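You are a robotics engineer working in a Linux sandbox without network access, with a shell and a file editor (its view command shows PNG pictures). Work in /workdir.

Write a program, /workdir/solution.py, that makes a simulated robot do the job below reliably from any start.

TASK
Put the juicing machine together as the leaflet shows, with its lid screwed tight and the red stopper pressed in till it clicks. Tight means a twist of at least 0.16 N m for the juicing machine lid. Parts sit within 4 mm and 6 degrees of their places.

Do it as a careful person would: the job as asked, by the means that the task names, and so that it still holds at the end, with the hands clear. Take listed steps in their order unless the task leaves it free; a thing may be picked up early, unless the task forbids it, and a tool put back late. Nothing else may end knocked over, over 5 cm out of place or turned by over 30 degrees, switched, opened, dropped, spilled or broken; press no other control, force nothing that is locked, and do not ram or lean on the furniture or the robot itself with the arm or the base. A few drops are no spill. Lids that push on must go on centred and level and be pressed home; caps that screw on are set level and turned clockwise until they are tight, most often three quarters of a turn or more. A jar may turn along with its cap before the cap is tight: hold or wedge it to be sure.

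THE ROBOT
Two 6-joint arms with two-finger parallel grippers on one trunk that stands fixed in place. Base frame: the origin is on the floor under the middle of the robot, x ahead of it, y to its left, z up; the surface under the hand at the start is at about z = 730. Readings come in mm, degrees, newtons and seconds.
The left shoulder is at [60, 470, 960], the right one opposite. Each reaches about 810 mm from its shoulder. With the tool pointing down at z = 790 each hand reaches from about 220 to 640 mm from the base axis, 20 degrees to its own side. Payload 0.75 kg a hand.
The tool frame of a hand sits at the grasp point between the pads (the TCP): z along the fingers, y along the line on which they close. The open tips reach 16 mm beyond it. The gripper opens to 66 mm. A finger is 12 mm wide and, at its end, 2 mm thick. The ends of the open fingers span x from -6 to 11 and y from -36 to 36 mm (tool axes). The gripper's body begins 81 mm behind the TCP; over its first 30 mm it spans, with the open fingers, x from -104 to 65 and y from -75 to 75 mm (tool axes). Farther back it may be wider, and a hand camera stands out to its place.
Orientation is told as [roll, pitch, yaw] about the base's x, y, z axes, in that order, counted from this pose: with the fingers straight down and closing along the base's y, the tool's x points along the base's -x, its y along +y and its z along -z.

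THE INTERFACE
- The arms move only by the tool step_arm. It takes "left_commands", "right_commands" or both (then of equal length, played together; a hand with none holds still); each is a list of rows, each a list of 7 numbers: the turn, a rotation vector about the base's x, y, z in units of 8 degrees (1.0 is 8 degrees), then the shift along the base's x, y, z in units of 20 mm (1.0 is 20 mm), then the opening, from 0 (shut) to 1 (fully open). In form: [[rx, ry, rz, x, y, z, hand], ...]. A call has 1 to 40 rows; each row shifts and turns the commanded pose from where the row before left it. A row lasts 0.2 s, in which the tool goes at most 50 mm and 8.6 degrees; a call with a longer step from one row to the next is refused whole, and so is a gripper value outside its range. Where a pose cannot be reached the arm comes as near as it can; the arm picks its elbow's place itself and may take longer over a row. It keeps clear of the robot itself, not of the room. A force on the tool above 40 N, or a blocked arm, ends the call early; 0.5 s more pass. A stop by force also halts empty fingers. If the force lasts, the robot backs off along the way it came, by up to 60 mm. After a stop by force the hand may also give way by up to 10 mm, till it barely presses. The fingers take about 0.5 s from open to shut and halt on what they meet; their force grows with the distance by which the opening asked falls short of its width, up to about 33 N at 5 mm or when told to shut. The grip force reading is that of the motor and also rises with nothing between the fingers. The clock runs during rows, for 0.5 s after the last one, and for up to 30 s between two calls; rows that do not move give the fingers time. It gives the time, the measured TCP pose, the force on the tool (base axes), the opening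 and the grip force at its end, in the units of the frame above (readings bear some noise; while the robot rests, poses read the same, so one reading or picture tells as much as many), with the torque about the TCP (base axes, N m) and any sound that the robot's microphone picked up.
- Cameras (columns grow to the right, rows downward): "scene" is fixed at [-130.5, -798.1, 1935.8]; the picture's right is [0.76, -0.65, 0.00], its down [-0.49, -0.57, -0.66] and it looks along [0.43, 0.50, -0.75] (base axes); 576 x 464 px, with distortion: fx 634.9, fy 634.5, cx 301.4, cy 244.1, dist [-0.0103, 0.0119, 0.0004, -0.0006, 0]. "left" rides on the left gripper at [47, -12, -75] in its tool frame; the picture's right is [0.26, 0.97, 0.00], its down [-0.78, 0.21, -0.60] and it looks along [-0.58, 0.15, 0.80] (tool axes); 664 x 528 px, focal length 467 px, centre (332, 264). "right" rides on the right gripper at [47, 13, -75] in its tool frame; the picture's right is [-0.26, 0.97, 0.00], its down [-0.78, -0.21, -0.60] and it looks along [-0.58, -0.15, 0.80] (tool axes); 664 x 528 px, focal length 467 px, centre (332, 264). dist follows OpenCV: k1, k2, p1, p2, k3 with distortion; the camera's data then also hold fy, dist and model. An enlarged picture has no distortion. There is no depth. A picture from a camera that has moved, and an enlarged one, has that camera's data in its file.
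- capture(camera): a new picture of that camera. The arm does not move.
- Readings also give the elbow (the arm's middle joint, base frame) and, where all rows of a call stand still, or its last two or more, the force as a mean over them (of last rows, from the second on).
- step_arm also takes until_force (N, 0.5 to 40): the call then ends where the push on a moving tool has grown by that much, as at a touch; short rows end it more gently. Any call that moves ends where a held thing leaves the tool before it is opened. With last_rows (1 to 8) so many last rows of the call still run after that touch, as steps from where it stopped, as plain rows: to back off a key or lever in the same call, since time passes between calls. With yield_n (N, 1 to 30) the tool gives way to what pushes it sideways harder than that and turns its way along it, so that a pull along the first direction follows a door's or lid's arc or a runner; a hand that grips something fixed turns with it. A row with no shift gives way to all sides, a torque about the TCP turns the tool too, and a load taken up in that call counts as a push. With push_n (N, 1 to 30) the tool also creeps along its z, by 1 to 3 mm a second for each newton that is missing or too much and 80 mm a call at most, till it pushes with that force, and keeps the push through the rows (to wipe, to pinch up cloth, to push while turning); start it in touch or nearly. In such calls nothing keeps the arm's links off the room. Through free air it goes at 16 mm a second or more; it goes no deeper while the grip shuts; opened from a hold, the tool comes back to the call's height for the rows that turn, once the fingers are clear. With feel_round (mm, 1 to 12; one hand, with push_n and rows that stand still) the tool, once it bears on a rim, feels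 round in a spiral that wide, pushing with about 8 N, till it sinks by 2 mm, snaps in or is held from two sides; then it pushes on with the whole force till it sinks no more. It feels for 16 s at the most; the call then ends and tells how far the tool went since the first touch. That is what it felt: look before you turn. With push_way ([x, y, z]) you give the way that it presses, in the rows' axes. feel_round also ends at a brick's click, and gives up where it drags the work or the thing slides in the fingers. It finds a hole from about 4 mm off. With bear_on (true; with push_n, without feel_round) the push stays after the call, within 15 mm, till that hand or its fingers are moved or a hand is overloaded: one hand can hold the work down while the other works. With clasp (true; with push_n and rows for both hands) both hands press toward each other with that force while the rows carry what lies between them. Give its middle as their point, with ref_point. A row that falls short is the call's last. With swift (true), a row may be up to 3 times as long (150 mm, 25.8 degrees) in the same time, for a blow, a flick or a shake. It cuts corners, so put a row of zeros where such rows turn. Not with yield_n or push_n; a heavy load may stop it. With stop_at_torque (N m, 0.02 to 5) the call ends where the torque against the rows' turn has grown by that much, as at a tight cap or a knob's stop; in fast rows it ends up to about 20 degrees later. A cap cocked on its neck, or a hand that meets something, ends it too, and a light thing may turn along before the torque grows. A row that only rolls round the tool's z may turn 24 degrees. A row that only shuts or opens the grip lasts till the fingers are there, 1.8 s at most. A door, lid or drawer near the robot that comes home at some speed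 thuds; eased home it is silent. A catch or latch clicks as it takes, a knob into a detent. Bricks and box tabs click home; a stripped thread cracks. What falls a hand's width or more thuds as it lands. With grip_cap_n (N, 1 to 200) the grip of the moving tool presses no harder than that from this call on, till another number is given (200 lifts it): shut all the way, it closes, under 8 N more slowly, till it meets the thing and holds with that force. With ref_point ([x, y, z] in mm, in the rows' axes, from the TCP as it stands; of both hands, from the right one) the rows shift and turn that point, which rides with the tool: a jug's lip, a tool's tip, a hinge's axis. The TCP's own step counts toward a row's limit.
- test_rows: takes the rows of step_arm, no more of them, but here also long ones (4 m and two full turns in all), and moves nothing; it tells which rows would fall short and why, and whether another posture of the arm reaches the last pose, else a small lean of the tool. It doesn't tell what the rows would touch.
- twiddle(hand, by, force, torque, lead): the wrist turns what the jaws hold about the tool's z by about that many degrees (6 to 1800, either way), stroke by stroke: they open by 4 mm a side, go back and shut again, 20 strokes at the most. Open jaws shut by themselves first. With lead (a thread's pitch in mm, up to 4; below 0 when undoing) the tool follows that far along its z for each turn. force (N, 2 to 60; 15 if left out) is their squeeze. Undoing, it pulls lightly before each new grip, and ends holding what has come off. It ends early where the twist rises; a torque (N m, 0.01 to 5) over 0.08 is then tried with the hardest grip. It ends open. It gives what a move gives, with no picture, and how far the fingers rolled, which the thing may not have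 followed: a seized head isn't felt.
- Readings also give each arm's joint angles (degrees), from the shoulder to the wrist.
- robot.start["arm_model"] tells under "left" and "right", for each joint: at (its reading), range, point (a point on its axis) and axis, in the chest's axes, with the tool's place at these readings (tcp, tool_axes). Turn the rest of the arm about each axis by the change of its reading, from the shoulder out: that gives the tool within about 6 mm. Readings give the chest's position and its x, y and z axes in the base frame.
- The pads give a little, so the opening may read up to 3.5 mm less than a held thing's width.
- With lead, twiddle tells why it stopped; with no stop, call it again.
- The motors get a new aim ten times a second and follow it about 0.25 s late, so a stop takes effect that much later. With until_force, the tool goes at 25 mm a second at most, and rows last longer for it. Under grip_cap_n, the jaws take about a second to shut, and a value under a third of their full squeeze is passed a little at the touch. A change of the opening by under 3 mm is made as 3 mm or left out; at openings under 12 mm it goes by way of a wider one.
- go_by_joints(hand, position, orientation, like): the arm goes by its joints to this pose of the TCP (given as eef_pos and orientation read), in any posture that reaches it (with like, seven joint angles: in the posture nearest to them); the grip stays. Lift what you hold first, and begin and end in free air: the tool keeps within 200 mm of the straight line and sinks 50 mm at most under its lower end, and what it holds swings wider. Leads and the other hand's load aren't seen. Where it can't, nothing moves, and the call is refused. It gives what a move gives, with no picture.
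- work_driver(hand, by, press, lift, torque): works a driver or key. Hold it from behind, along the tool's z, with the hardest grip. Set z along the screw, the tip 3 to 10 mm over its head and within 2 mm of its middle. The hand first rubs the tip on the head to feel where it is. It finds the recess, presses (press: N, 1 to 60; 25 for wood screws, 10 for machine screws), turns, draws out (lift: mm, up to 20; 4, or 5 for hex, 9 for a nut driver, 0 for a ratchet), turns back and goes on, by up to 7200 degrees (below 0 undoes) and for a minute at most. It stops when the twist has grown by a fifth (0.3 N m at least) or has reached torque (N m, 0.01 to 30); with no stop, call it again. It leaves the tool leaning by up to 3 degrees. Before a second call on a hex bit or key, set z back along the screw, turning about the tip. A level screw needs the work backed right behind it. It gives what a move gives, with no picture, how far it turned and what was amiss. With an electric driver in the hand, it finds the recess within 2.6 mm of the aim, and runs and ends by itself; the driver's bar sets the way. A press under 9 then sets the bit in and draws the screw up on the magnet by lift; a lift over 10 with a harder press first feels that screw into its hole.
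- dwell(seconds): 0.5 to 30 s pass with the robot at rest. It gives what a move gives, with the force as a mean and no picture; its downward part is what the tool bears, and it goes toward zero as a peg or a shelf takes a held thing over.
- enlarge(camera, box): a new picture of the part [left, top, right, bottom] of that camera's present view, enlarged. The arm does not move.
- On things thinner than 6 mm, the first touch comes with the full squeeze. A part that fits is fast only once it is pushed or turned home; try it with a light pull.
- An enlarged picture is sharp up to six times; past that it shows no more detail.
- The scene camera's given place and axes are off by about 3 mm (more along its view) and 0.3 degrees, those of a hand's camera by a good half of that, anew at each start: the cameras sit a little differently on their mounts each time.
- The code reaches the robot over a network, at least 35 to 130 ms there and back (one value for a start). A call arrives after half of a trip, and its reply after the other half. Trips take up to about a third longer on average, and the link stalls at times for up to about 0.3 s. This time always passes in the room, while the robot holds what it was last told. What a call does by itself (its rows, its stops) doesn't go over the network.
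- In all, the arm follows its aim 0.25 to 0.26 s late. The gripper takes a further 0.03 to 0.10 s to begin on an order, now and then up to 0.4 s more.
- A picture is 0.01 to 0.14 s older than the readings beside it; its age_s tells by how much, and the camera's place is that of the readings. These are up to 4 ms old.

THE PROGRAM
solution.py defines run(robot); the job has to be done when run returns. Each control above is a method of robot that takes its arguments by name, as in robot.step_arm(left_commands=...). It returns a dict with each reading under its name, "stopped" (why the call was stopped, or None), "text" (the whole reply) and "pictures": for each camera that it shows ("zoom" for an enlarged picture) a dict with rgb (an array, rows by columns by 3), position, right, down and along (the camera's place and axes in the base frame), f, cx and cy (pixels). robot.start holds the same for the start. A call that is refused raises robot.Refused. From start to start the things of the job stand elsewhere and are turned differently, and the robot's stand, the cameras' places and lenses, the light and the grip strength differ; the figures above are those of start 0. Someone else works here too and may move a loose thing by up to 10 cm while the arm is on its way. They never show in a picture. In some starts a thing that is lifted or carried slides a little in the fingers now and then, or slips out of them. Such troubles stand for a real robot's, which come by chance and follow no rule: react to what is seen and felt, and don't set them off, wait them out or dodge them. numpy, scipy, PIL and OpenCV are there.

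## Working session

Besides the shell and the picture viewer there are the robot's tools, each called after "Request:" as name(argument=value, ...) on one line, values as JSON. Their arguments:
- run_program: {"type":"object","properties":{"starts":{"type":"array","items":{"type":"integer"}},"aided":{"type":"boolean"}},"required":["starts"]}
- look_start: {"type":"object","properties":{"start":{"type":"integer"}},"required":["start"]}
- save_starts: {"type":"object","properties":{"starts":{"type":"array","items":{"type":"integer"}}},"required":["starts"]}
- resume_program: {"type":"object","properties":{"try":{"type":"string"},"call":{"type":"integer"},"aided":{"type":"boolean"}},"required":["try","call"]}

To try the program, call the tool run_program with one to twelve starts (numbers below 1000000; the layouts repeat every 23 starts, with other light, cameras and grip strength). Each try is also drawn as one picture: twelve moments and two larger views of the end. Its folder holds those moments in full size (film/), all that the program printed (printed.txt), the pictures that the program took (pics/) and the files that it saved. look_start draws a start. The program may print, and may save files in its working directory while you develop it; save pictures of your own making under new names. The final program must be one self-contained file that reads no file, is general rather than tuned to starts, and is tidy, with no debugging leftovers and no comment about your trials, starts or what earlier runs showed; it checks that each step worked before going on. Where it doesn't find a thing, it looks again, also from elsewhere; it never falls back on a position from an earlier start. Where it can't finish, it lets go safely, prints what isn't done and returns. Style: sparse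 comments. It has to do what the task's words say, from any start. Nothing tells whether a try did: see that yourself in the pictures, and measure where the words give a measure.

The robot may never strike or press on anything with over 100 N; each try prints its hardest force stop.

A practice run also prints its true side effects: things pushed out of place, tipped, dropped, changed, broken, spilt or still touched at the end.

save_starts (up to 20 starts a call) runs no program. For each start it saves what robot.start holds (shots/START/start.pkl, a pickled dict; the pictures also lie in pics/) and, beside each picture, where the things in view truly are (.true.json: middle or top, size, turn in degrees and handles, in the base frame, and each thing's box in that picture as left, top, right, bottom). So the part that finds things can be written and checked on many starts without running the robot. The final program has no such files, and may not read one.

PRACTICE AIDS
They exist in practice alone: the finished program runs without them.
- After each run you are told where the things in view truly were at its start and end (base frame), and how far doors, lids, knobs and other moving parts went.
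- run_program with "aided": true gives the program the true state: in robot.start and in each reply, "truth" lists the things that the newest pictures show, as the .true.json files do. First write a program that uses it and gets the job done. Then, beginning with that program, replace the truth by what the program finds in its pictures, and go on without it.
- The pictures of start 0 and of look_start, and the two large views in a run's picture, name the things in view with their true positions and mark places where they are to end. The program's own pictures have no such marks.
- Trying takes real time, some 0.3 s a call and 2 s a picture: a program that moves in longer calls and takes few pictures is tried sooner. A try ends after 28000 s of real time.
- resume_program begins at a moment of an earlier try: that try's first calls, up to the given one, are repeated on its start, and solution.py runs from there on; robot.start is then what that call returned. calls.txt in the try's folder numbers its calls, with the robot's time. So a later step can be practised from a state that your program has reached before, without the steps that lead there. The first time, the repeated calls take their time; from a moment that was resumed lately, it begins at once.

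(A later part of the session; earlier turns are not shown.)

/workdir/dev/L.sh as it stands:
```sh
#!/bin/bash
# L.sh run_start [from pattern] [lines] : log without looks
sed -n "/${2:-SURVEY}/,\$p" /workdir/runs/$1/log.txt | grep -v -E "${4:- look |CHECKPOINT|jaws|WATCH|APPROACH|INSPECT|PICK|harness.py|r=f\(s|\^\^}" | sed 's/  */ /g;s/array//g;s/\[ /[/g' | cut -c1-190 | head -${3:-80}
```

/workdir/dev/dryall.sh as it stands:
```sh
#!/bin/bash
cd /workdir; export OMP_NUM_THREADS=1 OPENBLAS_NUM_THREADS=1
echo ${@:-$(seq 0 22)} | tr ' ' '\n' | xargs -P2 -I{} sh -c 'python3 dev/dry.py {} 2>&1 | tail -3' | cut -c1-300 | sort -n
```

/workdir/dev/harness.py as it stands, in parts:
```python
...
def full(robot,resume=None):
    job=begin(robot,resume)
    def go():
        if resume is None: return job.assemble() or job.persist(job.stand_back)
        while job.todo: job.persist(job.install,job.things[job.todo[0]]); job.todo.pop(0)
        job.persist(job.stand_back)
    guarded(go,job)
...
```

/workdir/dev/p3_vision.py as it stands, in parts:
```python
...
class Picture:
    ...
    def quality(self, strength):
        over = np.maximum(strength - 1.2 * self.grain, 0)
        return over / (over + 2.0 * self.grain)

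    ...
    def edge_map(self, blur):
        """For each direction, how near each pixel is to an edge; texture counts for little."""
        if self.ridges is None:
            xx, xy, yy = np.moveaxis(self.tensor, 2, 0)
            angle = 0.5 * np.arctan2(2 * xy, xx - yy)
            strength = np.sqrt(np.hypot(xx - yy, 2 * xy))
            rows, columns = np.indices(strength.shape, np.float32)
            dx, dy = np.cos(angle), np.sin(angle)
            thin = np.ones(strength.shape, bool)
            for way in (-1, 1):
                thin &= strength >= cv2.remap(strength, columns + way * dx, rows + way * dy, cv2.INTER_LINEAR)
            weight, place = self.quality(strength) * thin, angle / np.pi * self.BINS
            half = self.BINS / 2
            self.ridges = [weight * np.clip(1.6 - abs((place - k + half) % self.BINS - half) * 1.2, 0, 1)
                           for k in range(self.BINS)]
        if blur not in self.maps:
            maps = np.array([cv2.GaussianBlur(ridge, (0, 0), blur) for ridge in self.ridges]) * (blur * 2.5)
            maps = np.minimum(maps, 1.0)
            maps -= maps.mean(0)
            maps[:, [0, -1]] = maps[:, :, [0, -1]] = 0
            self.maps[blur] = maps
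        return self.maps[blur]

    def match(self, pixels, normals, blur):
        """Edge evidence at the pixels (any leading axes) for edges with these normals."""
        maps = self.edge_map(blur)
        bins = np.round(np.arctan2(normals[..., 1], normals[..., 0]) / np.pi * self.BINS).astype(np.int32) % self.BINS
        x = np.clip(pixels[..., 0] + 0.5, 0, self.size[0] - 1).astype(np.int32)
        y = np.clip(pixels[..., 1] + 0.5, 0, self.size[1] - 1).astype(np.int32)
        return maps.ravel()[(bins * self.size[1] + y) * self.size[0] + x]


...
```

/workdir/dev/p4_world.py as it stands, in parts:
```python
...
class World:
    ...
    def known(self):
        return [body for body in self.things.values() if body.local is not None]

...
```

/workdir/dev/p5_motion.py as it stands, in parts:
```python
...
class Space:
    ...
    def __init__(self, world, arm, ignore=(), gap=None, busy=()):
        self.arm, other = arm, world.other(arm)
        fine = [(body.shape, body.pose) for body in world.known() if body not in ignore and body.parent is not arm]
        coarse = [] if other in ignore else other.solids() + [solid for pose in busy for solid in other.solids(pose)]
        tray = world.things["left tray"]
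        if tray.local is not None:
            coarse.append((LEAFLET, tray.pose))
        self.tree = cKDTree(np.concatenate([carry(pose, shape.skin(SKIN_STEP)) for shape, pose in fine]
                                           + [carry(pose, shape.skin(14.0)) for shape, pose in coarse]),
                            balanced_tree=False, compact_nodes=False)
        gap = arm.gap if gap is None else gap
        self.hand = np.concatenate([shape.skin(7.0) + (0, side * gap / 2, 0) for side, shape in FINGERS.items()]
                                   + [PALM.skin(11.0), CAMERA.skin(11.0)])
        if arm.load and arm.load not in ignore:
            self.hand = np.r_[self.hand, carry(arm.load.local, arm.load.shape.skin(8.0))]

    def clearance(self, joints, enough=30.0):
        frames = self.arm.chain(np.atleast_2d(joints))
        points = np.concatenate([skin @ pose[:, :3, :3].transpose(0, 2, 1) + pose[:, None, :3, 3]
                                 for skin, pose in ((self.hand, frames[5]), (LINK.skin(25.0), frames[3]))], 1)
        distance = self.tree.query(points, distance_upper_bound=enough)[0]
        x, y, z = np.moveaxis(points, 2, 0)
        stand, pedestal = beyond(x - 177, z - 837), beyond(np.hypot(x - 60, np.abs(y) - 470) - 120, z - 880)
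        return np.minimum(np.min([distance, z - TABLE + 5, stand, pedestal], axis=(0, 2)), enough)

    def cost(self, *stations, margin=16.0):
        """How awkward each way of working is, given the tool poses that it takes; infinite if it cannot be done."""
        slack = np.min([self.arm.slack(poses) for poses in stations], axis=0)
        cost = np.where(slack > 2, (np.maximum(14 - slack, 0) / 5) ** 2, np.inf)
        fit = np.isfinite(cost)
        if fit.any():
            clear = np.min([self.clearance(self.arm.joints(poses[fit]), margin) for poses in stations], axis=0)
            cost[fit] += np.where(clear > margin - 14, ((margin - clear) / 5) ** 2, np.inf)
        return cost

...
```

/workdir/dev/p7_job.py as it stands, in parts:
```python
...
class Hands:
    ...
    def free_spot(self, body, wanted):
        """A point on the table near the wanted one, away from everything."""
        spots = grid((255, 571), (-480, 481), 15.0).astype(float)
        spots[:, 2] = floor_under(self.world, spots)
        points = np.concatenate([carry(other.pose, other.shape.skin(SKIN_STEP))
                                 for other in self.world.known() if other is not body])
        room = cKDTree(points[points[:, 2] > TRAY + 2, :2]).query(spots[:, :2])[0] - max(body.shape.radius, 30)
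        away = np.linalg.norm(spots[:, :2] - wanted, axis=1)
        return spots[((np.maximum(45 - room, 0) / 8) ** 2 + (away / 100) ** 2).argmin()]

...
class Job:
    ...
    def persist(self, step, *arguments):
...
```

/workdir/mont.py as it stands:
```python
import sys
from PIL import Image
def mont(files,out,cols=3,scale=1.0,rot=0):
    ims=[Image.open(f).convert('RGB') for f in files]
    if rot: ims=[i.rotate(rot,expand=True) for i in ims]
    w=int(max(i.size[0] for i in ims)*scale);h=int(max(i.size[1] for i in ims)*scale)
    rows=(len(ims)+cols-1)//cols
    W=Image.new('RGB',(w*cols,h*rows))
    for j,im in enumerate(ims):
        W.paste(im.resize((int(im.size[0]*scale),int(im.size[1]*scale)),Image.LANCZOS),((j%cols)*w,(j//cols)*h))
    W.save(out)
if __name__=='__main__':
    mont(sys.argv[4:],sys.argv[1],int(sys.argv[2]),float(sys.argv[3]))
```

```bash
cd /workdir && dev/dryall.sh 2 5 6 8 9 10 12 13 14 15 17 18 20 21 22
```

```text
2 base [376.  46.] t 656 cpu 46 move seal 297,-203>270,0; move seal 270,0>405,270
5 base [372.  45.] t 636 cpu 35 move seal 544,-287>270,0; move seal 270,0>285,360
6 base [373. -46.] t 598 cpu 44 
8 base [372. -45.] t 596 cpu 36 
9 base [367.  41.] t 648 cpu 39 move seal 271,-305>255,0; move seal 255,0>255,330
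10 base [369. -44.] t 601 cpu 36 
12 base [370.  44.] t 627 cpu 39 move seal 271,-120>270,0; move seal 270,0>285,345
13 base [373. -46.] t 583 cpu 42 
14 base [365. -32.] t 569 cpu 48 
15 base [374. -45.] t 566 cpu 38 
17 base [378. -46.] t 523 cpu 42 r stopper inf @297,-250; [stopper: setback: no way to hold the stopper @move<bring<install]; r stopper inf @297,-250; FAILED
18 base [375. -43.] t 627 cpu 42 move seal 290,-153>315,-345
20 base [373. -45.] t 572 cpu 37 
21 base [366. -40.] t 610 cpu 41 move sieve 262,-196>255,-360
22 base [366. -33.] t 559 cpu 53 
```

```bash
cd /workdir && free -m | head -2; python3 - <<'EOF'
p='dev/p3_vision.py'; s=open(p).read()
s=s.replace('''            weight, place = self.quality(strength) * thin, angle / np.pi * self.BINS
            half = self.BINS / 2
            self.ridges = [weight * np.clip(1.6 - abs((place - k + half) % self.BINS - half) * 1.2, 0, 1)
                           for k in range(self.BINS)]
        if blur not in self.maps:
            maps = np.array([cv2.GaussianBlur(ridge, (0, 0), blur) for ridge in self.ridges]) * (blur * 2.5)
            maps = np.minimum(maps, 1.0)
            maps -= maps.mean(0)
            maps[:, [0, -1]] = maps[:, :, [0, -1]] = 0
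            self.maps[blur] = maps''','''            weight, place = self.quality(strength) * thin, angle / np.pi * self.BINS
            half = self.BINS / 2
            self.ridges = [np.uint8(255 * weight * np.clip(1.6 - abs((place - k + half) % self.BINS - half) * 1.2, 0, 1))
                           for k in range(self.BINS)]
        if blur not in self.maps:
            maps = np.array([cv2.GaussianBlur(np.float32(ridge), (0, 0), blur) for ridge in self.ridges])
            maps = np.minimum(maps * np.float32(blur * 2.5 / 255), 1)
            maps -= maps.mean(0)
            maps[:, [0, -1]] = maps[:, :, [0, -1]] = 0
            self.maps[blur] = np.int8(np.round(127 * maps))''')
s=s.replace("return maps.ravel()[(bins * self.size[1] + y) * self.size[0] + x]","return maps.ravel()[(bins * self.size[1] + y) * self.size[0] + x] / np.float32(127)")
open(p,'w').write(s)
p='dev/p5_motion.py'; s=open(p).read()
s=s.replace('''        fine = [(body.shape, body.pose) for body in world.known() if body not in ignore and body.parent is not arm]''','''        fine = [(body.shape, body.pose) for body in world.known()
                if body not in ignore and body.parent is not arm and "tray" not in body.name]''')
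s=s.replace("z - TABLE + 5, stand","z - TABLE + 3, stand")
s=s.replace('''            cost[fit] += np.where(clear > margin - 14, ((margin - clear) / 5) ** 2, np.inf)''','''            squeeze = ((margin - clear) / 5) ** 2 + np.maximum(margin - 11 - clear, 0) ** 2
            cost[fit] += np.where(clear > margin - 14, squeeze, np.inf)''')
open(p,'w').write(s)
p='dev/p7_job.py'; s=open(p).read()
s=s.replace("return spots[((np.maximum(45 - room, 0) / 8) ** 2 + (away / 100) ** 2).argmin()]","return spots[(np.maximum([(40 - room) / 8, (285 - spots[:, 0]) / 25, away / 100], 0) ** 2).sum(0).argmin()]")
open(p,'w').write(s)
EOF
cat > solution.py <<'EOF'
import sys; sys.path.insert(0,'/workdir/dev')
from harness import *
def run(robot):
    full(robot)
EOF
cp solution.py dev/sol_full.py; dev/dryall.sh 17 4; du -sh runs; df -h /workdir | tail -1
```

```text
               total        used        free      shared  buff/cache   available
Mem:            3984         320        3536          13         353        3664
4 base [372. -45.] t 647 cpu 39 move seal 260,-98>300,-345
17 base [378. -46.] t 593 cpu 42 
1.9G	runs
/dev/vda        252G  3.4G   78G   5% /
```

Request:
run_program(starts=[0,4,5,13,16,17], aided=true)

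```text
start 0: the program ran to its end; ended at 1872 s after 2069 calls; force stops 0; side effects: slow auger is still touched; picture: runs/039_start0/film.png
truly, at the start (base frame, mm): juicing machine base middle [484.0, -5.0, 823.0], turned -84.0 degrees; pulp cup middle [399.0, -449.0, 782.0], turned 63.0 degrees; juice beaker middle [476.0, -228.0, 782.0], turned -90.0 degrees; froth sieve middle [392.0, -329.0, 750.0], turned -90.0 degrees; juicing bowl middle [564.0, 390.0, 777.0], turned -87.0 degrees; shaft seal middle [484.0, -332.0, 744.0], turned -49.0 degrees; wiper cage middle [601.0, -253.0, 766.0], turned -90.0 degrees; strainer basket middle [602.0, -403.0, 772.0], turned -90.0 degrees; juicing auger middle [477.0, 229.0, 775.0], turned -87.0 degrees; feed hopper middle [602.0, 236.0, 757.0], turned -87.0 degrees; food pusher middle [359.0, 240.0, 780.0], turned 98.0 degrees; juicing machine lid middle [398.0, 388.0, 775.0], turned -87.0 degrees; spout stopper middle [255.0, -331.0, 741.0], turned -58.0 degrees; juicing machine fittings tray middle [502.0, -328.0, 734.0], turned -90.0 degrees
truly, at the end (base frame, mm): juicing machine base middle [317.0, -36.0, 823.0], turned -91.0 degrees; pulp cup middle [253.0, 36.0, 789.0], turned 171.0 degrees; juice beaker middle [252.0, -107.0, 788.0], turned 100.0 degrees; froth sieve middle [253.0, -107.0, 825.0], turned -22.0 degrees; juicing bowl middle [338.0, -36.0, 912.0], turned -90.0 degrees; strainer basket middle [356.0, -36.0, 912.0], turned -130.0 degrees; juicing auger middle [360.0, -37.0, 955.0], turned 57.0 degrees; feed hopper middle [602.0, 236.0, 757.0], turned -87.0 degrees; food pusher middle [359.0, 240.0, 780.0], turned 98.0 degrees; juicing machine lid middle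 [398.0, 388.0, 775.0], turned -87.0 degrees; spout stopper middle [255.0, -331.0, 741.0], turned -58.0 degrees; juicing machine fittings tray middle [502.0, -328.0, 734.0], turned -90.0 degrees
Failure gave up after 6 attempts

start 4: the program ran to its end; ended at 312 s after 227 calls; force stops 0; side effects: none; picture: runs/039_start4/film.png
truly, at the start (base frame, mm): juicing machine base middle [500.0, 47.0, 823.0], turned -85.0 degrees; pulp cup middle [523.0, -427.0, 782.0], turned -90.0 degrees; juice beaker middle [522.0, -227.0, 782.0], turned -90.0 degrees; froth sieve middle [437.0, -327.0, 750.0], turned -90.0 degrees; juicing bowl middle [613.0, 438.0, 777.0], turned -89.0 degrees; shaft seal middle [260.0, -98.0, 740.0], turned -55.0 degrees; wiper cage middle [647.0, -251.0, 766.0], turned -90.0 degrees; strainer basket middle [647.0, -401.0, 772.0], turned -90.0 degrees; juicing auger middle [520.0, 280.0, 775.0], turned -89.0 degrees; feed hopper middle [645.0, 283.0, 757.0], turned -89.0 degrees; food pusher middle [391.0, 307.0, 780.0], turned -123.0 degrees; juicing machine lid middle [446.0, 441.0, 775.0], turned -89.0 degrees; spout stopper middle [512.0, -313.0, 746.0], turned -86.0 degrees; juicing machine fittings tray middle [547.0, -327.0, 734.0], turned -90.0 degrees
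truly, at the end (base frame, mm): juicing machine base middle [326.0, -30.0, 823.0], turned -93.0 degrees; pulp cup middle [266.0, 46.0, 789.0], turned 23.0 degrees; juice beaker middle [522.0, -227.0, 782.0], turned -90.0 degrees; froth sieve middle [437.0, -327.0, 750.0], turned -90.0 degrees; juicing bowl middle [613.0, 438.0, 777.0], turned -89.0 degrees; shaft seal middle [293.0, -344.0, 740.0], turned 155.0 degrees; wiper cage middle [647.0, -251.0, 766.0], turned -90.0 degrees; strainer basket middle [647.0, -401.0, 772.0], turned -90.0 degrees; juicing auger middle [520.0, 280.0, 775.0], turned -89.0 degrees; feed hopper middle [645.0, 283.0, 757.0], turned -89.0 degrees; food pusher middle [391.0, 307.0, 780.0], turned -123.0 degrees; juicing machine lid middle [446.0, 441.0, 775.0], turned -89.0 degrees; spout stopper middle [515.0, -313.0, 746.0], turned 4.0 degrees; juicing machine fittings tray middle [547.0, -327.0, 734.0], turned -90.0 degrees; juicing machine parts tray middle [540.0, 371.0, 734.0], turned -89.0 degrees
Failure gave up after 6 attempts

start 5: the program ran to its end; ended at 1601 s after 1481 calls; force stops 0; side effects: none; picture: runs/039_start5/film.png
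truly, at the start (base frame, mm): juicing machine base middle [503.0, 58.0, 823.0], turned -90.0 degrees; pulp cup middle [520.0, -365.0, 782.0], turned -90.0 degrees; juice beaker middle [520.0, -165.0, 782.0], turned -90.0 degrees; froth sieve middle [401.0, -317.0, 750.0], turned -71.0 degrees; juicing bowl middle [618.0, 463.0, 777.0], turned -96.0 degrees; shaft seal middle [544.0, -287.0, 744.0], turned -76.0 degrees; wiper cage middle [645.0, -190.0, 766.0], turned -90.0 degrees; strainer basket middle [645.0, -340.0, 772.0], turned -90.0 degrees; juicing auger middle [506.0, 318.0, 775.0], turned -96.0 degrees; feed hopper middle [631.0, 305.0, 757.0], turned -96.0 degrees; food pusher middle [406.0, 349.0, 780.0], turned -96.0 degrees; juicing machine lid middle [454.0, 488.0, 775.0], turned -96.0 degrees; spout stopper middle [302.0, -183.0, 741.0], turned 169.0 degrees; juicing machine fittings tray middle [545.0, -265.0, 734.0], turned -90.0 degrees; juicing machine parts tray middle [538.0, 405.0, 734.0], turned -96.0 degrees
truly, at the end (base frame, mm): juicing machine base middle [334.0, 41.0, 823.0], turned -94.0 degrees; pulp cup middle [273.0, 116.0, 789.0], turned -148.0 degrees; juice beaker middle [266.0, -26.0, 788.0], turned 114.0 degrees; froth sieve middle [267.0, -25.0, 825.0], turned 25.0 degrees; juicing bowl middle [355.0, 41.0, 912.0], turned -95.0 degrees; feed hopper middle [374.0, 38.0, 1031.0], turned -83.0 degrees; food pusher middle [373.0, 40.0, 1022.0], turned -83.0 degrees; juicing machine lid middle [373.0, 39.0, 985.0], turned 108.0 degrees; spout stopper middle [277.0, -15.0, 898.0], turned 178.0 degrees; juicing machine fittings tray middle [545.0, -265.0, 734.0], turned -90.0 degrees; juicing machine parts tray middle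 [538.0, 405.0, 734.0], turned -96.0 degrees

start 13: the program ran to its end; ended at 386 s after 323 calls; force stops 0; side effects: none; picture: runs/039_start13/film.png
truly, at the start (base frame, mm): juicing machine base middle [509.0, -58.0, 823.0], turned -87.0 degrees; pulp cup middle [480.0, -497.0, 782.0], turned -88.0 degrees; juice beaker middle [475.0, -297.0, 782.0], turned -88.0 degrees; froth sieve middle [393.0, -400.0, 750.0], turned -88.0 degrees; juicing bowl middle [570.0, 327.0, 777.0], turned -95.0 degrees; shaft seal middle [253.0, -307.0, 740.0], turned 3.0 degrees; wiper cage middle [601.0, -319.0, 766.0], turned -88.0 degrees; strainer basket middle [605.0, -469.0, 772.0], turned -88.0 degrees; juicing auger middle [461.0, 181.0, 775.0], turned -95.0 degrees; feed hopper middle [585.0, 170.0, 757.0], turned -95.0 degrees; food pusher middle [360.0, 210.0, 780.0], turned -95.0 degrees; juicing machine lid middle [405.0, 349.0, 775.0], turned -95.0 degrees; spout stopper middle [495.0, -382.0, 746.0], turned 48.0 degrees; juicing machine fittings tray middle [503.0, -397.0, 734.0], turned -88.0 degrees; juicing machine parts tray middle [490.0, 269.0, 734.0], turned -95.0 degrees
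truly, at the end (base frame, mm): juicing machine base middle [329.0, -40.0, 823.0], turned -96.0 degrees; pulp cup middle [273.0, 37.0, 789.0], turned 59.0 degrees; juice beaker middle [257.0, -103.0, 788.0], turned -53.0 degrees; froth sieve middle [257.0, -101.0, 825.0], turned 102.0 degrees; juicing bowl middle [570.0, 327.0, 777.0], turned -95.0 degrees; shaft seal middle [253.0, -307.0, 740.0], turned 3.0 degrees; wiper cage middle [601.0, -319.0, 766.0], turned -88.0 degrees; strainer basket middle [605.0, -469.0, 772.0], turned -88.0 degrees; juicing auger middle [461.0, 181.0, 775.0], turned -95.0 degrees; feed hopper middle [585.0, 170.0, 757.0], turned -95.0 degrees; food pusher middle [360.0, 210.0, 780.0], turned -95.0 degrees; juicing machine lid middle [405.0, 349.0, 775.0], turned -95.0 degrees; spout stopper middle [497.0, -383.0, 746.0], turned -42.0 degrees; juicing machine parts tray middle [490.0, 269.0, 734.0], turned -95.0 degrees; juicing machine fittings tray middle [503.0, -397.0, 734.0], turned -88.0 degrees
Failure gave up after 6 attempts

start 16: the program ran to its end; ended at 379 s after 288 calls; force stops 1, the hardest at 45 N; side effects: none; picture: runs/039_start16/film.png
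truly, at the start (base frame, mm): juicing machine base middle [498.0, 96.0, 823.0], turned -94.0 degrees; pulp cup middle [520.0, -315.0, 782.0], turned -90.0 degrees; juice beaker middle [520.0, -115.0, 782.0], turned -90.0 degrees; froth sieve middle [435.0, -215.0, 750.0], turned -90.0 degrees; juicing bowl middle [615.0, 504.0, 777.0], turned -87.0 degrees; shaft seal middle [324.0, -214.0, 740.0], turned 109.0 degrees; wiper cage middle [645.0, -140.0, 766.0], turned -90.0 degrees; strainer basket middle [645.0, -290.0, 772.0], turned -90.0 degrees; juicing auger middle [528.0, 365.0, 775.0], turned -179.0 degrees; feed hopper middle [651.0, 350.0, 757.0], turned -87.0 degrees; food pusher middle [422.0, 360.0, 780.0], turned -87.0 degrees; juicing machine lid middle [448.0, 504.0, 775.0], turned -87.0 degrees; spout stopper middle [448.0, -143.0, 746.0], turned -103.0 degrees; juicing machine fittings tray middle [545.0, -215.0, 734.0], turned -90.0 degrees
truly, at the end (base frame, mm): juicing machine base middle [331.0, 55.0, 823.0], turned -90.0 degrees; pulp cup middle [266.0, 126.0, 789.0], turned 92.0 degrees; juice beaker middle [520.0, -115.0, 782.0], turned -90.0 degrees; froth sieve middle [435.0, -215.0, 750.0], turned -90.0 degrees; juicing bowl middle [615.0, 504.0, 777.0], turned -87.0 degrees; shaft seal middle [305.0, 343.0, 740.0], turned 9.0 degrees; wiper cage middle [645.0, -140.0, 766.0], turned -90.0 degrees; strainer basket middle [645.0, -290.0, 772.0], turned -90.0 degrees; juicing auger middle [528.0, 365.0, 775.0], turned -179.0 degrees; feed hopper middle [651.0, 350.0, 757.0], turned -87.0 degrees; food pusher middle [422.0, 360.0, 780.0], turned -87.0 degrees; juicing machine lid middle [448.0, 504.0, 775.0], turned -87.0 degrees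; spout stopper middle [445.0, -143.0, 746.0], turned 167.0 degrees; juicing machine fittings tray middle [545.0, -215.0, 734.0], turned -90.0 degrees; juicing machine parts tray middle [544.0, 436.0, 734.0], turned -87.0 degrees
Failure gave up after 6 attempts

start 17: the program ran to its end; ended at 385 s after 320 calls; force stops 0; side effects: none; picture: runs/039_start17/film.png
truly, at the start (base frame, mm): juicing machine base middle [494.0, -60.0, 823.0], turned -93.0 degrees; pulp cup middle [453.0, -485.0, 782.0], turned -110.0 degrees; juice beaker middle [470.0, -265.0, 782.0], turned -90.0 degrees; froth sieve middle [385.0, -365.0, 750.0], turned -90.0 degrees; juicing bowl middle [569.0, 330.0, 777.0], turned -90.0 degrees; shaft seal middle [370.0, -255.0, 744.0], turned -90.0 degrees; wiper cage middle [595.0, -290.0, 766.0], turned -90.0 degrees; strainer basket middle [595.0, -440.0, 772.0], turned -90.0 degrees; juicing auger middle [473.0, 175.0, 775.0], turned -90.0 degrees; feed hopper middle [598.0, 175.0, 757.0], turned -90.0 degrees; food pusher middle [346.0, 198.0, 780.0], turned 91.0 degrees; juicing machine lid middle [403.0, 338.0, 775.0], turned -90.0 degrees; spout stopper middle [313.0, -252.0, 744.0], turned 176.0 degrees; juicing machine fittings tray middle [495.0, -365.0, 734.0], turned -90.0 degrees; juicing machine parts tray middle [495.0, 265.0, 734.0], turned -90.0 degrees
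truly, at the end (base frame, mm): juicing machine base middle [320.0, -34.0, 823.0], turned -105.0 degrees; pulp cup middle [277.0, 53.0, 789.0], turned -132.0 degrees; juice beaker middle [240.0, -88.0, 788.0], turned -154.0 degrees; froth sieve middle [239.0, -87.0, 825.0], turned -142.0 degrees; juicing bowl middle [545.0, 322.0, 785.0], turned -83.0 degrees; shaft seal middle [370.0, -255.0, 744.0], turned -90.0 degrees; wiper cage middle [595.0, -290.0, 766.0], turned -90.0 degrees; strainer basket middle [595.0, -440.0, 772.0], turned -90.0 degrees; juicing auger middle [473.0, 175.0, 775.0], turned -90.0 degrees; feed hopper middle [598.0, 175.0, 757.0], turned -90.0 degrees; food pusher middle [346.0, 198.0, 780.0], turned 91.0 degrees; juicing machine lid middle [403.0, 338.0, 775.0], turned -90.0 degrees; spout stopper middle [313.0, -252.0, 744.0], turned 177.0 degrees; juicing machine parts tray middle [495.0, 265.0, 734.0], turned -90.0 degrees
Failure gave up after 6 attempts
```

```bash
cd /workdir && cat > dev/S.sh <<'EOF'
#!/bin/bash
# S.sh run : steps' times and setbacks for each start
for d in /workdir/runs/$1_start*; do echo "== $(basename $d) $(tail -1 $d/log.txt | cut -d' ' -f3-)"
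grep -E "INSTALL|PULL_BASE|STAND_BACK" $d/log.txt | awk '{printf "%s:%s ", substr($NF,1,5), $1}'; echo
grep -E "SAY|EXC|!!" $d/log.txt | grep -v "heard: snap" | sed 's/  */ /g;s/setback: //;s/; the commanded.*//;s/ < persist.*//;s/step_arm //' | cut -c1-${3:-150} | head -${2:-4}; done
EOF
chmod +x dev/S.sh; dev/S.sh 039
```

```text
== 039_start0 cpu 208 mem 594
PULL_:29 cup:96 beake:147 sieve:210 bowl:256 seal:317 cage:423 strai:481 auger:530 auger:762 auger:983 auger:1219 auger:1442 auger:1666 
 742 #724 SAY the auger does not go in lower:296 < bring:513 < install:546
 964 #994 SAY the auger does not go in lower:296 < bring:513 < install:546
1015 #1026 !! None ['left hand out of reach, approached as far as the arm can: row 31 (row 31: the arm is stretched; short by 11.0 mm and 5.0 degrees)
1194 #1261 SAY the auger does not go in lower:296 < bring:513 < install:546
== 039_start13 #323 cpu 84 mem 588
PULL_:30 cup:101 beake:164 sieve:217 bowl:292 bowl:312 bowl:326 bowl:341 bowl:356 bowl:371 
 312 #253 SAY cannot find the bowl inspect:172 < bring:502 < install:546
 326 #267 SAY cannot find the bowl inspect:172 < bring:502 < install:546
 341 #281 SAY cannot find the bowl inspect:172 < bring:502 < install:546
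 356 #295 SAY cannot find the bowl inspect:172 < bring:502 < install:546
== 039_start16 #288 cpu 70 mem 635
PULL_:116 cup:170 cup:228 beake:277 beake:300 beake:315 beake:331 beake:346 beake:363 
 204 #141 !! None ['right hand out of reach, approached as far as the arm can: row 23 (row 23: the arm is stretched; short by 18.0 mm and 3.0 degrees)
 210 #145 !! stopped in row 22 (right hand): the force on the tool passed its limit at 45 N (the readings are from after the stop)
 210 #145 SAY the right arm was stopped in row 22 (right hand): the force on the tool passed its limit at 45 N (the readings are from after the stop)
 300 #218 SAY cannot find the beaker inspect:172 < bring:502 < install:546
== 039_start17 #320 cpu 85 mem 597
PULL_:30 cup:113 beake:170 sieve:223 bowl:268 bowl:304 bowl:324 bowl:339 bowl:354 bowl:369 
 300 #245 !! stopped in row 5 (left hand): the held thing left the tool
 300 #245 SAY the left arm was stopped in row 5 (left hand): the held thing left the tool
 324 #264 SAY cannot find the bowl inspect:172 < bring:502 < install:546
 339 #278 SAY cannot find the bowl inspect:172 < bring:502 < install:546
== 039_start4 #227 cpu 73 mem 595
PULL_:85 cup:145 beake:210 beake:232 beake:247 beake:263 beake:279 beake:295 
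 232 #157 SAY cannot find the beaker inspect:172 < bring:502 < install:546
 247 #171 SAY cannot find the beaker inspect:172 < bring:502 < install:546
 263 #185 SAY cannot find the beaker inspect:172 < bring:502 < install:546
 279 #199 SAY cannot find the beaker inspect:172 < bring:502 < install:546
== 039_start5 cpu 164 mem 633
PULL_:126 cup:183 beake:239 sieve:314 bowl:366 seal:440 cage:528 strai:598 auger:650 auger:908 auger:1160 auger:1238 lid:1292 hoppe:1406 pushe:1452 stopp:1519 STAND:1591 
 883 #819 SAY the auger does not go in lower:296 < bring:513 < install:546
1135 #1096 SAY the auger does not go in lower:296 < bring:513 < install:546
1217 #1163 SAY the left hand falls short reach:202 < lower:291 < bring:513 < install:546
1389 #1299 !! stopped in row 9 (left hand): the torque grew by the amount asked
```

```bash
cd /workdir && sed -n '/INSTALL beaker/,/SAY/p' runs/039_start4/log.txt | head -24 | cut -c1-150; sed -n '/INSTALL bowl/,/SAY/p' runs/039_start13/log.txt | head -16 | cut -c1-150
```

```text
 210 #141 INSTALL beaker
 210 #141  INSPECT right beaker
 212 #142    jaws 66.0 -> 65.9 0.0
 216 #144     look right base:56 sieve:80 cage:55 strai:71 stopp:5 right:62 beake:28
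 216 #145     look right base:54 sieve:80 cage:55 strai:70 stopp:5 right:61 beake:29
 219 #147     look right base:46 sieve:76 cage:55 stopp:3 right:66 beake:28
 219 #148     look right base:50 sieve:75 cage:56 stopp:4 right:66 beake:29
 219 #148  SCAN right
 222 #150     look right base:58 beake:27 sieve:75 cage:56 strai:69 hoppe:68 stopp:3 left:49 right:64
 225 #152     look right base:36 beake:25 sieve:73 cage:60 strai:66 stopp:4 right:69
 228 #154     look right base:52 beake:26 sieve:74 seal:17 cage:34 strai:70 stopp:7 right:56
 232 #156     look right base:51 sieve:79 cage:53 stopp:7 right:59 beake:30
 232 #157     look right base:50 sieve:78 cage:54 stopp:6 right:60 beake:30
 232 #157 SAY setback: cannot find the beaker inspect:172 < bring:502 < install:546 < persist:584
 232 #157 INSTALL beaker
 232 #157  INSPECT right beaker
 232 #158     look right base:54 sieve:80 cage:54 stopp:6 right:60 beake:30
 232 #159     look right base:52 sieve:80 cage:54 stopp:7 right:60 beake:30
 236 #161     look right base:43 sieve:76 cage:55 stopp:5 right:65 beake:28
 236 #162     look right base:45 sieve:77 cage:56 stopp:4 right:66 beake:28
 236 #162  SCAN right
 238 #164     look right base:53 beake:27 sieve:75 cage:57 strai:67 hoppe:75 stopp:4 left:49 right:65
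 241 #166     look right base:29 beake:24 sieve:73 cage:60 strai:68 stopp:4 right:70
 244 #168     look right base:53 beake:27 sieve:74 seal:17 cage:35 strai:75 stopp:8 right:58
 292 #238 INSTALL bowl
 292 #238  INSPECT left bowl
 297 #240     look left auger:38 lid:53 hoppe:83 left:58 bowl:33
 297 #241     look left auger:36 lid:54 hoppe:83 left:59 bowl:33
 300 #243     look left auger:39 lid:60 hoppe:82 left:58 bowl:32
 300 #244     look left auger:39 lid:60 hoppe:84 left:59 bowl:31
 300 #244  SCAN left
 302 #246     look left base:54 bowl:34 auger:38 lid:56 hoppe:84 pushe:50 left:73
 305 #248     look left bowl:34 auger:42 lid:56 hoppe:85 left:61
 308 #250     look left bowl:35 auger:41 lid:53 pushe:45 left:56
 312 #252     look left auger:40 lid:54 hoppe:79 left:59 bowl:34
 312 #253     look left auger:39 lid:55 hoppe:83 left:59 bowl:34
 312 #253 SAY setback: cannot find the bowl inspect:172 < bring:502 < install:546 < persist:584
 312 #253 INSTALL bowl
 312 #253  INSPECT left bowl
 312 #254     look left auger:38 lid:55 hoppe:84 left:59 bowl:34
```

```bash
cd /workdir && python3 mont.py /tmp/a.png 2 0.9 runs/039_start4/o0145.jpg runs/039_start13/o0241.jpg; for n in beake bowl cup auger pushe lid sieve seal stopp hoppe cage strai; do echo -n "$n: "; for s in 0 4 5 13 16 17; do grep -A4 "INSPECT .* $n" runs/039_start$s/log.txt | grep -m2 " look" | tail -1 | grep -o "$n[:?][0-9]*" | cut -d: -f2 | tr '\n' ' '; done; echo; done
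```

```text
beake: 36 29 34 35 30 36 
bowl: 40 40 33 39 
cup: 52 65 71 74 65 70 
auger: 49 47 
pushe: 53 
lid: 58 
sieve: 68 83 78 75 
seal: 80 79 80 77 
stopp: 68 
hoppe: 81 
cage: 65 74 
strai: 65 72 
```

View /tmp/a.png

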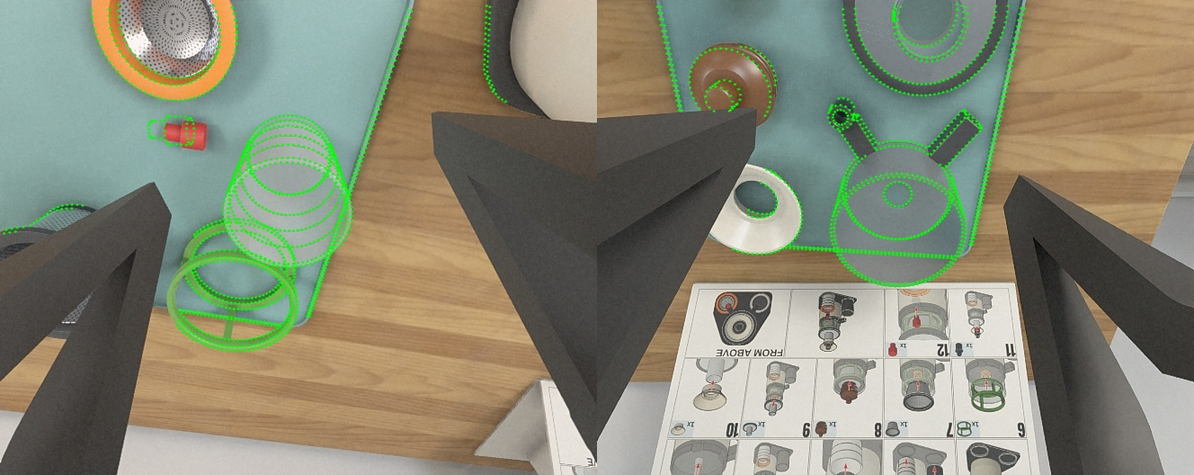

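```bash
cd /workdir && dev/L.sh 039_start0 "INSTALL auger" 44 " look |CHECKPOINT|jaws|WATCH|APPROACH|INSPECT|PICK|reach" | cut -c1-165; echo; dev/L.sh 039_start5 "1238 .*INSTALL auger" 30 " look |CHECKPOINT|jaws|WATCH|APPROACH|INSPECT|PICK|reach"| cut -c1-165
```

```text
 530 #460 INSTALL auger
 534 #463 choose auger cost 0.6 z at pick [0.39 0.11 -0.91] put [0.2 -0.36 -0.91] [359. -35. 968.]
 545 #469 free auger 0.69 in base [117.7 268. ] z 6.2 | true in base [117.9 267.8] z [5. 85.] tilt 0 yaw 4
 548 #473 free auger 0.66 in base [117.8 268. ] z 6.3 | true in base [117.9 267.8] z [5. 85.] tilt 0 yaw 4
 554 #478 held auger 0.58 in base [113.7 271.9] z 24.6 F [0.6 -0.2 -5.2] | true in base [113.8 272.7] z [21. 105.] tilt 2 yaw 3
 554 #478 LOWER left
 559 #482 held auger 0.57 in base [7.9 -5.1] z 244.6 off 8.6 z 84.6 tilt 1.5 F [-3.8 6.7 -5. ] | true in base [10.6 -5.2] z [242. 326.] tilt 2 yaw -73
 568 #491 held auger 0.59 in base [0. -1.9] z 194.9 off 1.8 z 34.9 tilt 0.3 F [-3.1 5. -4. ] | true in base [2.5 -1.3] z [194. 274.] tilt 0 yaw -73
 572 #495 nudge left z 267.2 [-1.3 1.2 -3.1] [0.4 0. -0.1] [0.9 -1. -0.7]
 574 #496 nudge left z 263.6 [-1.4 1.4 -2.5] [0.5 0.1 -0.1] [1.5 -1. 0.3]
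 574 #497 nudge left z 260.2 [-1. 1.1 -2. ] [0.5 0.1 -0.1] [-0.1 -1.1 2.3]
 576 #498 nudge left z 260.2 [-1.1 1.3 -5. ] [0.8 0.2 -0.1] [-0.1 0. 8.4]
 577 #502 held auger 0.61 in base [1.6 -2. ] z 183.8 off 2.8 z 23.8 tilt 0.3 F [1.7 -3. 0.8] | true in base [4.5 -1.3] z [182. 263.] tilt 1 yaw -73
 580 #507 held auger 0.60 in base [0.9 -0.5] z 194.7 off 0.8 z 34.7 tilt 0.6 F [-0.7 2.1 -3.2] | true in base [3.5 -0.3] z [193. 275.] tilt 1 yaw -73
 583 #510 nudge left z 262.5 [1.2 -0.1 1.9] [0.6 -0.2 0.3] [4.3 -6. -0.8]
 584 #511 nudge left z 259.3 [0.6 -0.6 0.3] [0.5 -0. 0.3] [2.3 -2.1 -0.9]
 585 #512 nudge left z 257.6 [0.3 -0.9 -1.3] [0.6 0.2 0.3] [2.4 -3.7 0.5]
 586 #513 nudge left z 257.7 [0.3 -0.9 -4.4] [0.6 0.2 0.3] [-1.7 2.4 3.6]
 587 #514 nudge left z 257.8 [-0.4 0.3 -7.5] [1. 0.4 0.3] [-2. 0.3 9.4]
 588 #518 held auger 0.62 in base [0.2 -0.6] z 181.8 off 0.7 z 21.8 tilt 0.2 F [2.1 -3.4 1.2] | true in base [2.5 -0.3] z [180. 261.] tilt 1 yaw -73
 593 #525 held auger 0.59 in base [0.6 -0.7] z 192.1 off 0.9 z 32.1 tilt 0.3 F [2.2 -3.9 -0.8] | true in base [3.5 -0.3] z [190. 272.] tilt 1 yaw -73
 599 #530 nudge left z 264.6 [-0.7 0.4 -2.2] [0.1 0.3 -0.2] [2.8 -3.4 -1. ]
 600 #531 nudge left z 263.2 [-0.8 0.4 -3.8] [0.2 0.3 -0.2] [2.4 -3.1 -1.3]
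 601 #532 nudge left z 260.8 [-0.6 0.5 -4.4] [0.2 0.3 -0.2] [2.8 -3.5 -0.9]
 602 #533 nudge left z 260.2 [-0.7 0.1 -6.7] [0.5 0.5 -0.3] [1.4 -0.8 4.6]
 603 #537 held auger 0.61 in base [1.3 -1.6] z 184.3 off 2.6 z 24.3 tilt 0.8 F [1.6 -3.7 -1.7] | true in base [3.5 -1.3] z [183. 264.] tilt 0 yaw -72
 607 #543 held auger 0.59 in base [1. 0.4] z 194.8 off 1.1 z 34.8 tilt 0.3 F [1.9 -3.8 -0.9] | true in base [3.5 0.7] z [193. 274.] tilt 1 yaw -73
 611 #546 nudge left z 262.7 [0.1 -0.6 1. ] [-0.1 -0.1 0. ] [2.6 -4.7 -1.5]
 612 #547 nudge left z 258.2 [1.2 -0. 1.5] [0.2 -0. 0.2] [2.1 -3.9 2.9]
 613 #548 nudge left z 258.3 [1.3 -0.8 -3. ] [0.7 0.3 -0.2] [0.9 -2.1 4.3]
 614 #549 nudge left z 258.3 [1.5 -0.7 -6. ] [0.6 0.5 -0.2] [-0.6 -1.1 4.2]
 615 #553 held auger 0.61 in base [-0.6 0.5] z 181.7 off 0.0 z 21.7 tilt 1.1 F [3.2 -5.4 0.4] | true in base [2.5 0.7] z [180. 261.] tilt 1 yaw -72
 620 #560 held auger 0.57 in base [0.7 -1.5] z 195.3 off 2.0 z 35.3 tilt 0.6 F [-0.9 0.8 -1.4] | true in base [3.5 -1.3] z [194. 275.] tilt 1 yaw -72
 625 #565 nudge left z 262.0 [-0.2 -0.5 0.3] [0.3 -0. -0.1] [1. -1.7 0.3]
 626 #566 nudge left z 260.7 [-0.9 -0.3 -1.7] [0.5 0.1 -0.3] [0.5 -0.8 -0.2]
 627 #567 nudge left z 258.2 [-0.5 -0.6 -2.2] [0.5 0.1 -0.4] [0.1 0.1 6.4]
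 628 #568 nudge left z 257.8 [-0.8 -0.7 -4.7] [0.7 0.3 -0.4] [0. 0.8 8.9]
 630 #572 held auger 0.63 in base [0. -0.1] z 181.8 off 0.2 z 21.8 tilt 0.2 F [-0.6 2. -2.4] | true in base [2.5 0.7] z [180. 261.] tilt 1 yaw -72
 632 #577 held auger 0.56 in base [2. -1.] z 194.2 off 2.3 z 34.2 tilt 0.2 F [-0.1 0.3 -1.8] | true in base [4.5 -0.3] z [193. 274.] tilt 1 yaw -73
 638 #582 nudge left z 264.4 [-0.2 -0.4 -0.7] [0.2 0.2 -0. ] [1.5 -2.4 -0.4]
 639 #583 nudge left z 259.4 [0.4 -1.2 1.2] [0. 0.1 -0.1] [2.4 -3.3 -0.6]
 640 #584 nudge left z 258.4 [1.2 -0.7 -2. ] [0.2 0. 0. ] [0.6 0. 4.8]
 641 #585 nudge left z 258.5 [1.2 -0.7 -5. ] [0.5 0.3 -0. ] [-0.5 -0.3 6.5]
 642 #589 held auger 0.61 in base [0.3 -0.2] z 182.1 off 0.7 z 22.1 tilt 0.3 F [-0.6 1.6 -3.3] | true in base [2.5 -0.3] z [181. 261.] tilt 0 yaw -72

1238 #1174 INSTALL auger
1242 #1178 choose auger cost 0.2 z at pick [-0.18 0.1 -0.98] put [-0.01 -0.21 -0.98] [375. 41. 968.]
1246 #1182 free auger 0.37 in base [-109.6 300.1] z 0.7 | true in base [-109.6 299.7] z [0. 80.] tilt 0 yaw -61
1250 #1186 free auger 0.38 in base [-109.7 300.1] z 0.8 | true in base [-109.6 299.7] z [0. 80.] tilt 0 yaw -61
1257 #1193 held auger 0.51 in base [-110.7 300.1] z 30.4 F [-0.2 0.3 -4.6] | true in base [-109.6 299.7] z [29. 109.] tilt 0 yaw -61
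1257 #1193 LOWER left
1264 #1197 held auger 0.55 in base [4.6 -3. ] z 237.8 off 4.2 z 77.8 tilt 2.8 F [-4.4 5. -3.9] | true in base [5.8 -3. ] z [234. 319.] tilt 3 yaw 55
1270 #1204 held auger 0.57 in base [-0.6 -0.2] z 192.9 off 1.2 z 32.9 tilt 0.8 F [3.7 -4. -1.4] | true in base [1.6 -0.3] z [192. 273.] tilt 1 yaw 55
1276 #1209 nudge left z 264.8 [0.1 0.5 -2.4] [0. -0.3 0. ] [4.4 -3.3 -0.2]
1277 #1210 nudge left z 259.8 [0.6 0.2 -0.4] [-0.1 -0.3 -0. ] [3.4 -4.3 -0.6]
1278 #1211 nudge left z 258.1 [0.4 0.2 -1.7] [0. -0.3 -0.1] [4. -3.9 1.5]
1279 #1212 nudge left z 257.0 [0.2 0.2 -3.6] [0.1 -0.1 -0.1] [2.6 -2.9 -1.1]
1280 #1213 nudge left z 250.6 [0.7 -0.5 -0.2] [0. -0.1 -0. ] [3.9 -5.3 -0.4]
1281 #1214 nudge left z 246.9 [0.4 -0.7 0.6] [0.2 0. -0.1] [3.4 -5. -0.7]
1282 #1215 nudge left z 242.1 [0.9 -0.7 1.8] [0.2 0. -0.1] [5.6 -6. -0.3]
1284 #1216 nudge left z 239.4 [0.9 -0.7 -0.3] [0.2 0.2 0. ] [3.9 -3.8 -0.5]
1284 #1217 nudge left z 236.6 [1.1 -0.9 -0.5] [0.3 0.2 0.1] [4.2 -4.4 -0.4]
1286 #1218 nudge left z 236.5 [1.5 -1.1 -3.4] [0.7 0.7 -0.2] [3.3 -2.9 3.9]
1287 #1219 nudge left z 236.5 [1.6 -1.2 -6.4] [0.7 0.7 0.1] [-2.2 1.4 -2.9]
1288 #1223 held auger 0.60 in base [-0.1 0.2] z 160.5 off 1.0 z 0.5 tilt 1.5 F [6. -6.8 -1.8] | true in base [1.5 0.7] z [159. 240.] tilt 1 yaw 54
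1288 #1223 RELEASE left
1292 #1225 LOCATE auger
1292 #1228 free auger 0.59 in base [0.2 0.3] z 160.0 off 1.3 z -0.0 tilt 1.3 | true in base [1.6 -0.3] z [159. 240.] tilt 1 yaw 54
1292 #1228 TRUTH auger: true in base [1.6 -0.3] z [159. 240.] tilt 1 yaw 54;
1292 #1228 INSTALL lid
1298 #1232 choose lid cost 0.2 z at pick [-0.18 0.1 -0.98] put [0.03 -0.21 -0.98] [375. 42. 1023.]
1308 #1237 free lid 0.59 in base [50.8 453.5] z 6.6 | true in base [51. 454.3] z [5. 86.] tilt 0 yaw -2
1313 #1243 free lid 0.60 in base [50.8 453.6] z 6.6 | true in base [51. 454.3] z [5. 86.] tilt 0 yaw -2
1322 #1252 held lid 0.65 in base [51.2 454.4] z 34.7 F [-0.2 0.4 -4. ] | true in base [51. 455.3] z [33. 114.] tilt 0 yaw -2
1322 #1252 LOWER left
```

```bash
cd /workdir && for s in 039_start0 039_start5 025_start0 026_start0; do echo $s; grep "held auger\|free auger" runs/$s/log.txt | grep " off " | sed 's/.* off \([0-9.]*\) z \([-0-9.]*\) .*yaw \(.*\)/\1 \2 \3/' | awk '$2<25 {m=($3+360)%60; k=$3" (mod "m")"; if(!(k in z)||$2<z[k]) z[k]=$2} END{for(k in z) printf "%s: %s;  ",k,z[k]; print ""}'; done; dev/L.sh 039_start16 "INSTALL cup" 22 "CHECKPOINT|jaws| look " | cut -c1-250; dev/L.sh 039_start17 "INSTALL bowl" 22 "CHECKPOINT|reach| look " | cut -c1-165
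```

```text
039_start0
-27 (mod 33): 21.7;  145 (mod 25): 21.9;  144 (mod 24): 22.2;  143 (mod 23): 21.7;  32 (mod 32): 22.2;  -26 (mod 34): 21.7;  154 (mod 34): 22.4;  155 (mod 35): 21.7;  -72 (mod 48): 21.3;  -20 (mod 40): 21.8;  141 (mod 21): 23.7;  -22 (mod 38): 21.8;  149 (mod 29): 22.4;  36 (mod 36): 21.5;  38 (mod 38): 22.2;  -21 (mod 39): 21.6;  153 (mod 33): 22.0;  -25 (mod 35): 21.8;  148 (mod 28): 22.3;  147 (mod 27): 22.4;  146 (mod 26): 22.3;  -24 (mod 36): 21.7;  33 (mod 33): 21.4;  34 (mod 34): 21.5;  -73 (mod 47): 21.4;  -28 (mod 32): 21.8;  -23 (mod 37): 21.6;  
039_start5
68 (mod 8): 23.0;  169 (mod 49): 21.4;  144 (mod 24): 21.8;  143 (mod 23): 21.7;  54 (mod 54): -0.0;  168 (mod 48): 21.6;  167 (mod 47): 21.3;  165 (mod 45): 22.4;  164 (mod 44): 21.8;  163 (mod 43): 22.6;  
025_start0
5 (mod 5): -108.8;  
026_start0

 170 #119 INSTALL cup
 170 #119 INSPECT right cup
 174 #122 choose cup cost 0.2 z at pick [-0.22 0.01 -0.98] put [0.01 0.22 -0.98] [227. 112. 833.]
 174 #122 WATCH left cup
 182 #125 PICK right cup
 182 #125 APPROACH right cup
 185 #128 free cup 0.74 in base [147.1 -369.5] z 6.9 | true in base [151.5 -370. ] z [5. 100.] tilt 0 yaw 0
 188 #130 reach right [-0.3 0.2 3. ] [0.1 -0. -0. ]
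 188 #132 free cup 0.72 in base [147.1 -369.5] z 6.9 | true in base [151.5 -370. ] z [5. 100.] tilt 0 yaw 0
 193 #136 reach right [-0.3 -0.3 -1.3] [0.3 -0.5 -0.1]
 196 #140 held cup 0.75 in base [144.1 -371.2] z 33.4 F [0.5 -0.6 -3.1] | true in base [148.5 -371. ] z [31. 127.] tilt 1 yaw 5
 196 #140 LOWER right
 204 #141 !! step_arm None ['right hand out of reach, approached as far as the arm can: row 23 (row 23: the arm is stretched; short by 18.0 mm and 3.0 degrees)']
 204 #144 held cup 0.93 in base [17.6 -39.1] z 212.3 F [-1.7 -2.4 -0.6] | true in base [20.5 -40. ] z [203. 314.] tilt 12 yaw -60
 210 #145 !! step_arm stopped in row 22 (right hand): the force on the tool passed its limit at 45 N (the readings are from after the stop); the commanded pose is now the measured one []
 210 #145 SAY setback: the right arm was stopped in row 22 (right hand): the force on the tool passed its limit at 45 N (the readings are from after the stop); the commanded pose is now the 
 211 #146 SET_ASIDE right
 220 #148 reach right [-0.5 0.5 -0.9] [0.1 -0.4 0.1]
 221 #149 nudge right z 97.7 [1.1 0.1 0.9] [-0.4 0. 0.2] [0.7 1.2 0. ]
 222 #150 nudge right z 95.2 [1. 0.5 -0.3] [-0.3 0.8 -0.1] [3.4 -0.1 7. ]
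 223 #151 nudge right z 93.9 [-1.3 1.6 -2. ] [-0.1 0.3 0.1] [-0.5 -3.6 12.4]
 224 #152 nudge right z 93.7 [-2.4 1.9 -4.8] [-0.1 0.6 -0. ] [1.1 -3.5 19. ]
 268 #221 INSTALL bowl
 268 #221 INSPECT left bowl
 274 #224 choose bowl cost 0.2 z at pick [0.02 -0.21 -0.98] put [-0.03 -0.21 -0.98] [301. -28. 949.]
 274 #224 WATCH right bowl
 276 #225 jaws 66.0 -> 66.0 0.0
 279 #227 PICK left bowl
 279 #227 APPROACH left bowl
 283 #230 free bowl 0.37 in base [107.3 414.8] z 6.3 | true in base [108.8 416. ] z [5. 90.] tilt 0 yaw 15
 285 #231 jaws 24 -> 23.7 0.0
 288 #236 free bowl 0.36 in base [107.3 414.7] z 6.2 | true in base [108.8 416. ] z [5. 90.] tilt 0 yaw 15
 295 #241 jaws 0 -> 3.6 26.0
 297 #244 held bowl 0.34 in base [104.2 417.4] z 27.6 F [1.3 0.7 -4.8] | true in base [104.9 419.1] z [23. 117.] tilt 3 yaw 21
 297 #244 LOWER left
 300 #245 !! step_arm stopped in row 5 (left hand): the held thing left the tool; the commanded pose is now the measured one []
 300 #245 SAY setback: the left arm was stopped in row 5 (left hand): the held thing left the tool; the commanded pose is now the measured one check:215 < travel:210
 301 #246 DROPPED left
 301 #246 RELEASE left
 302 #247 jaws 24 -> 24.1 0.1
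 304 #248 INSTALL bowl
 304 #248 INSPECT left bowl
 305 #249 jaws 66.0 -> 65.5 0.1
 311 #255 SCAN left
```

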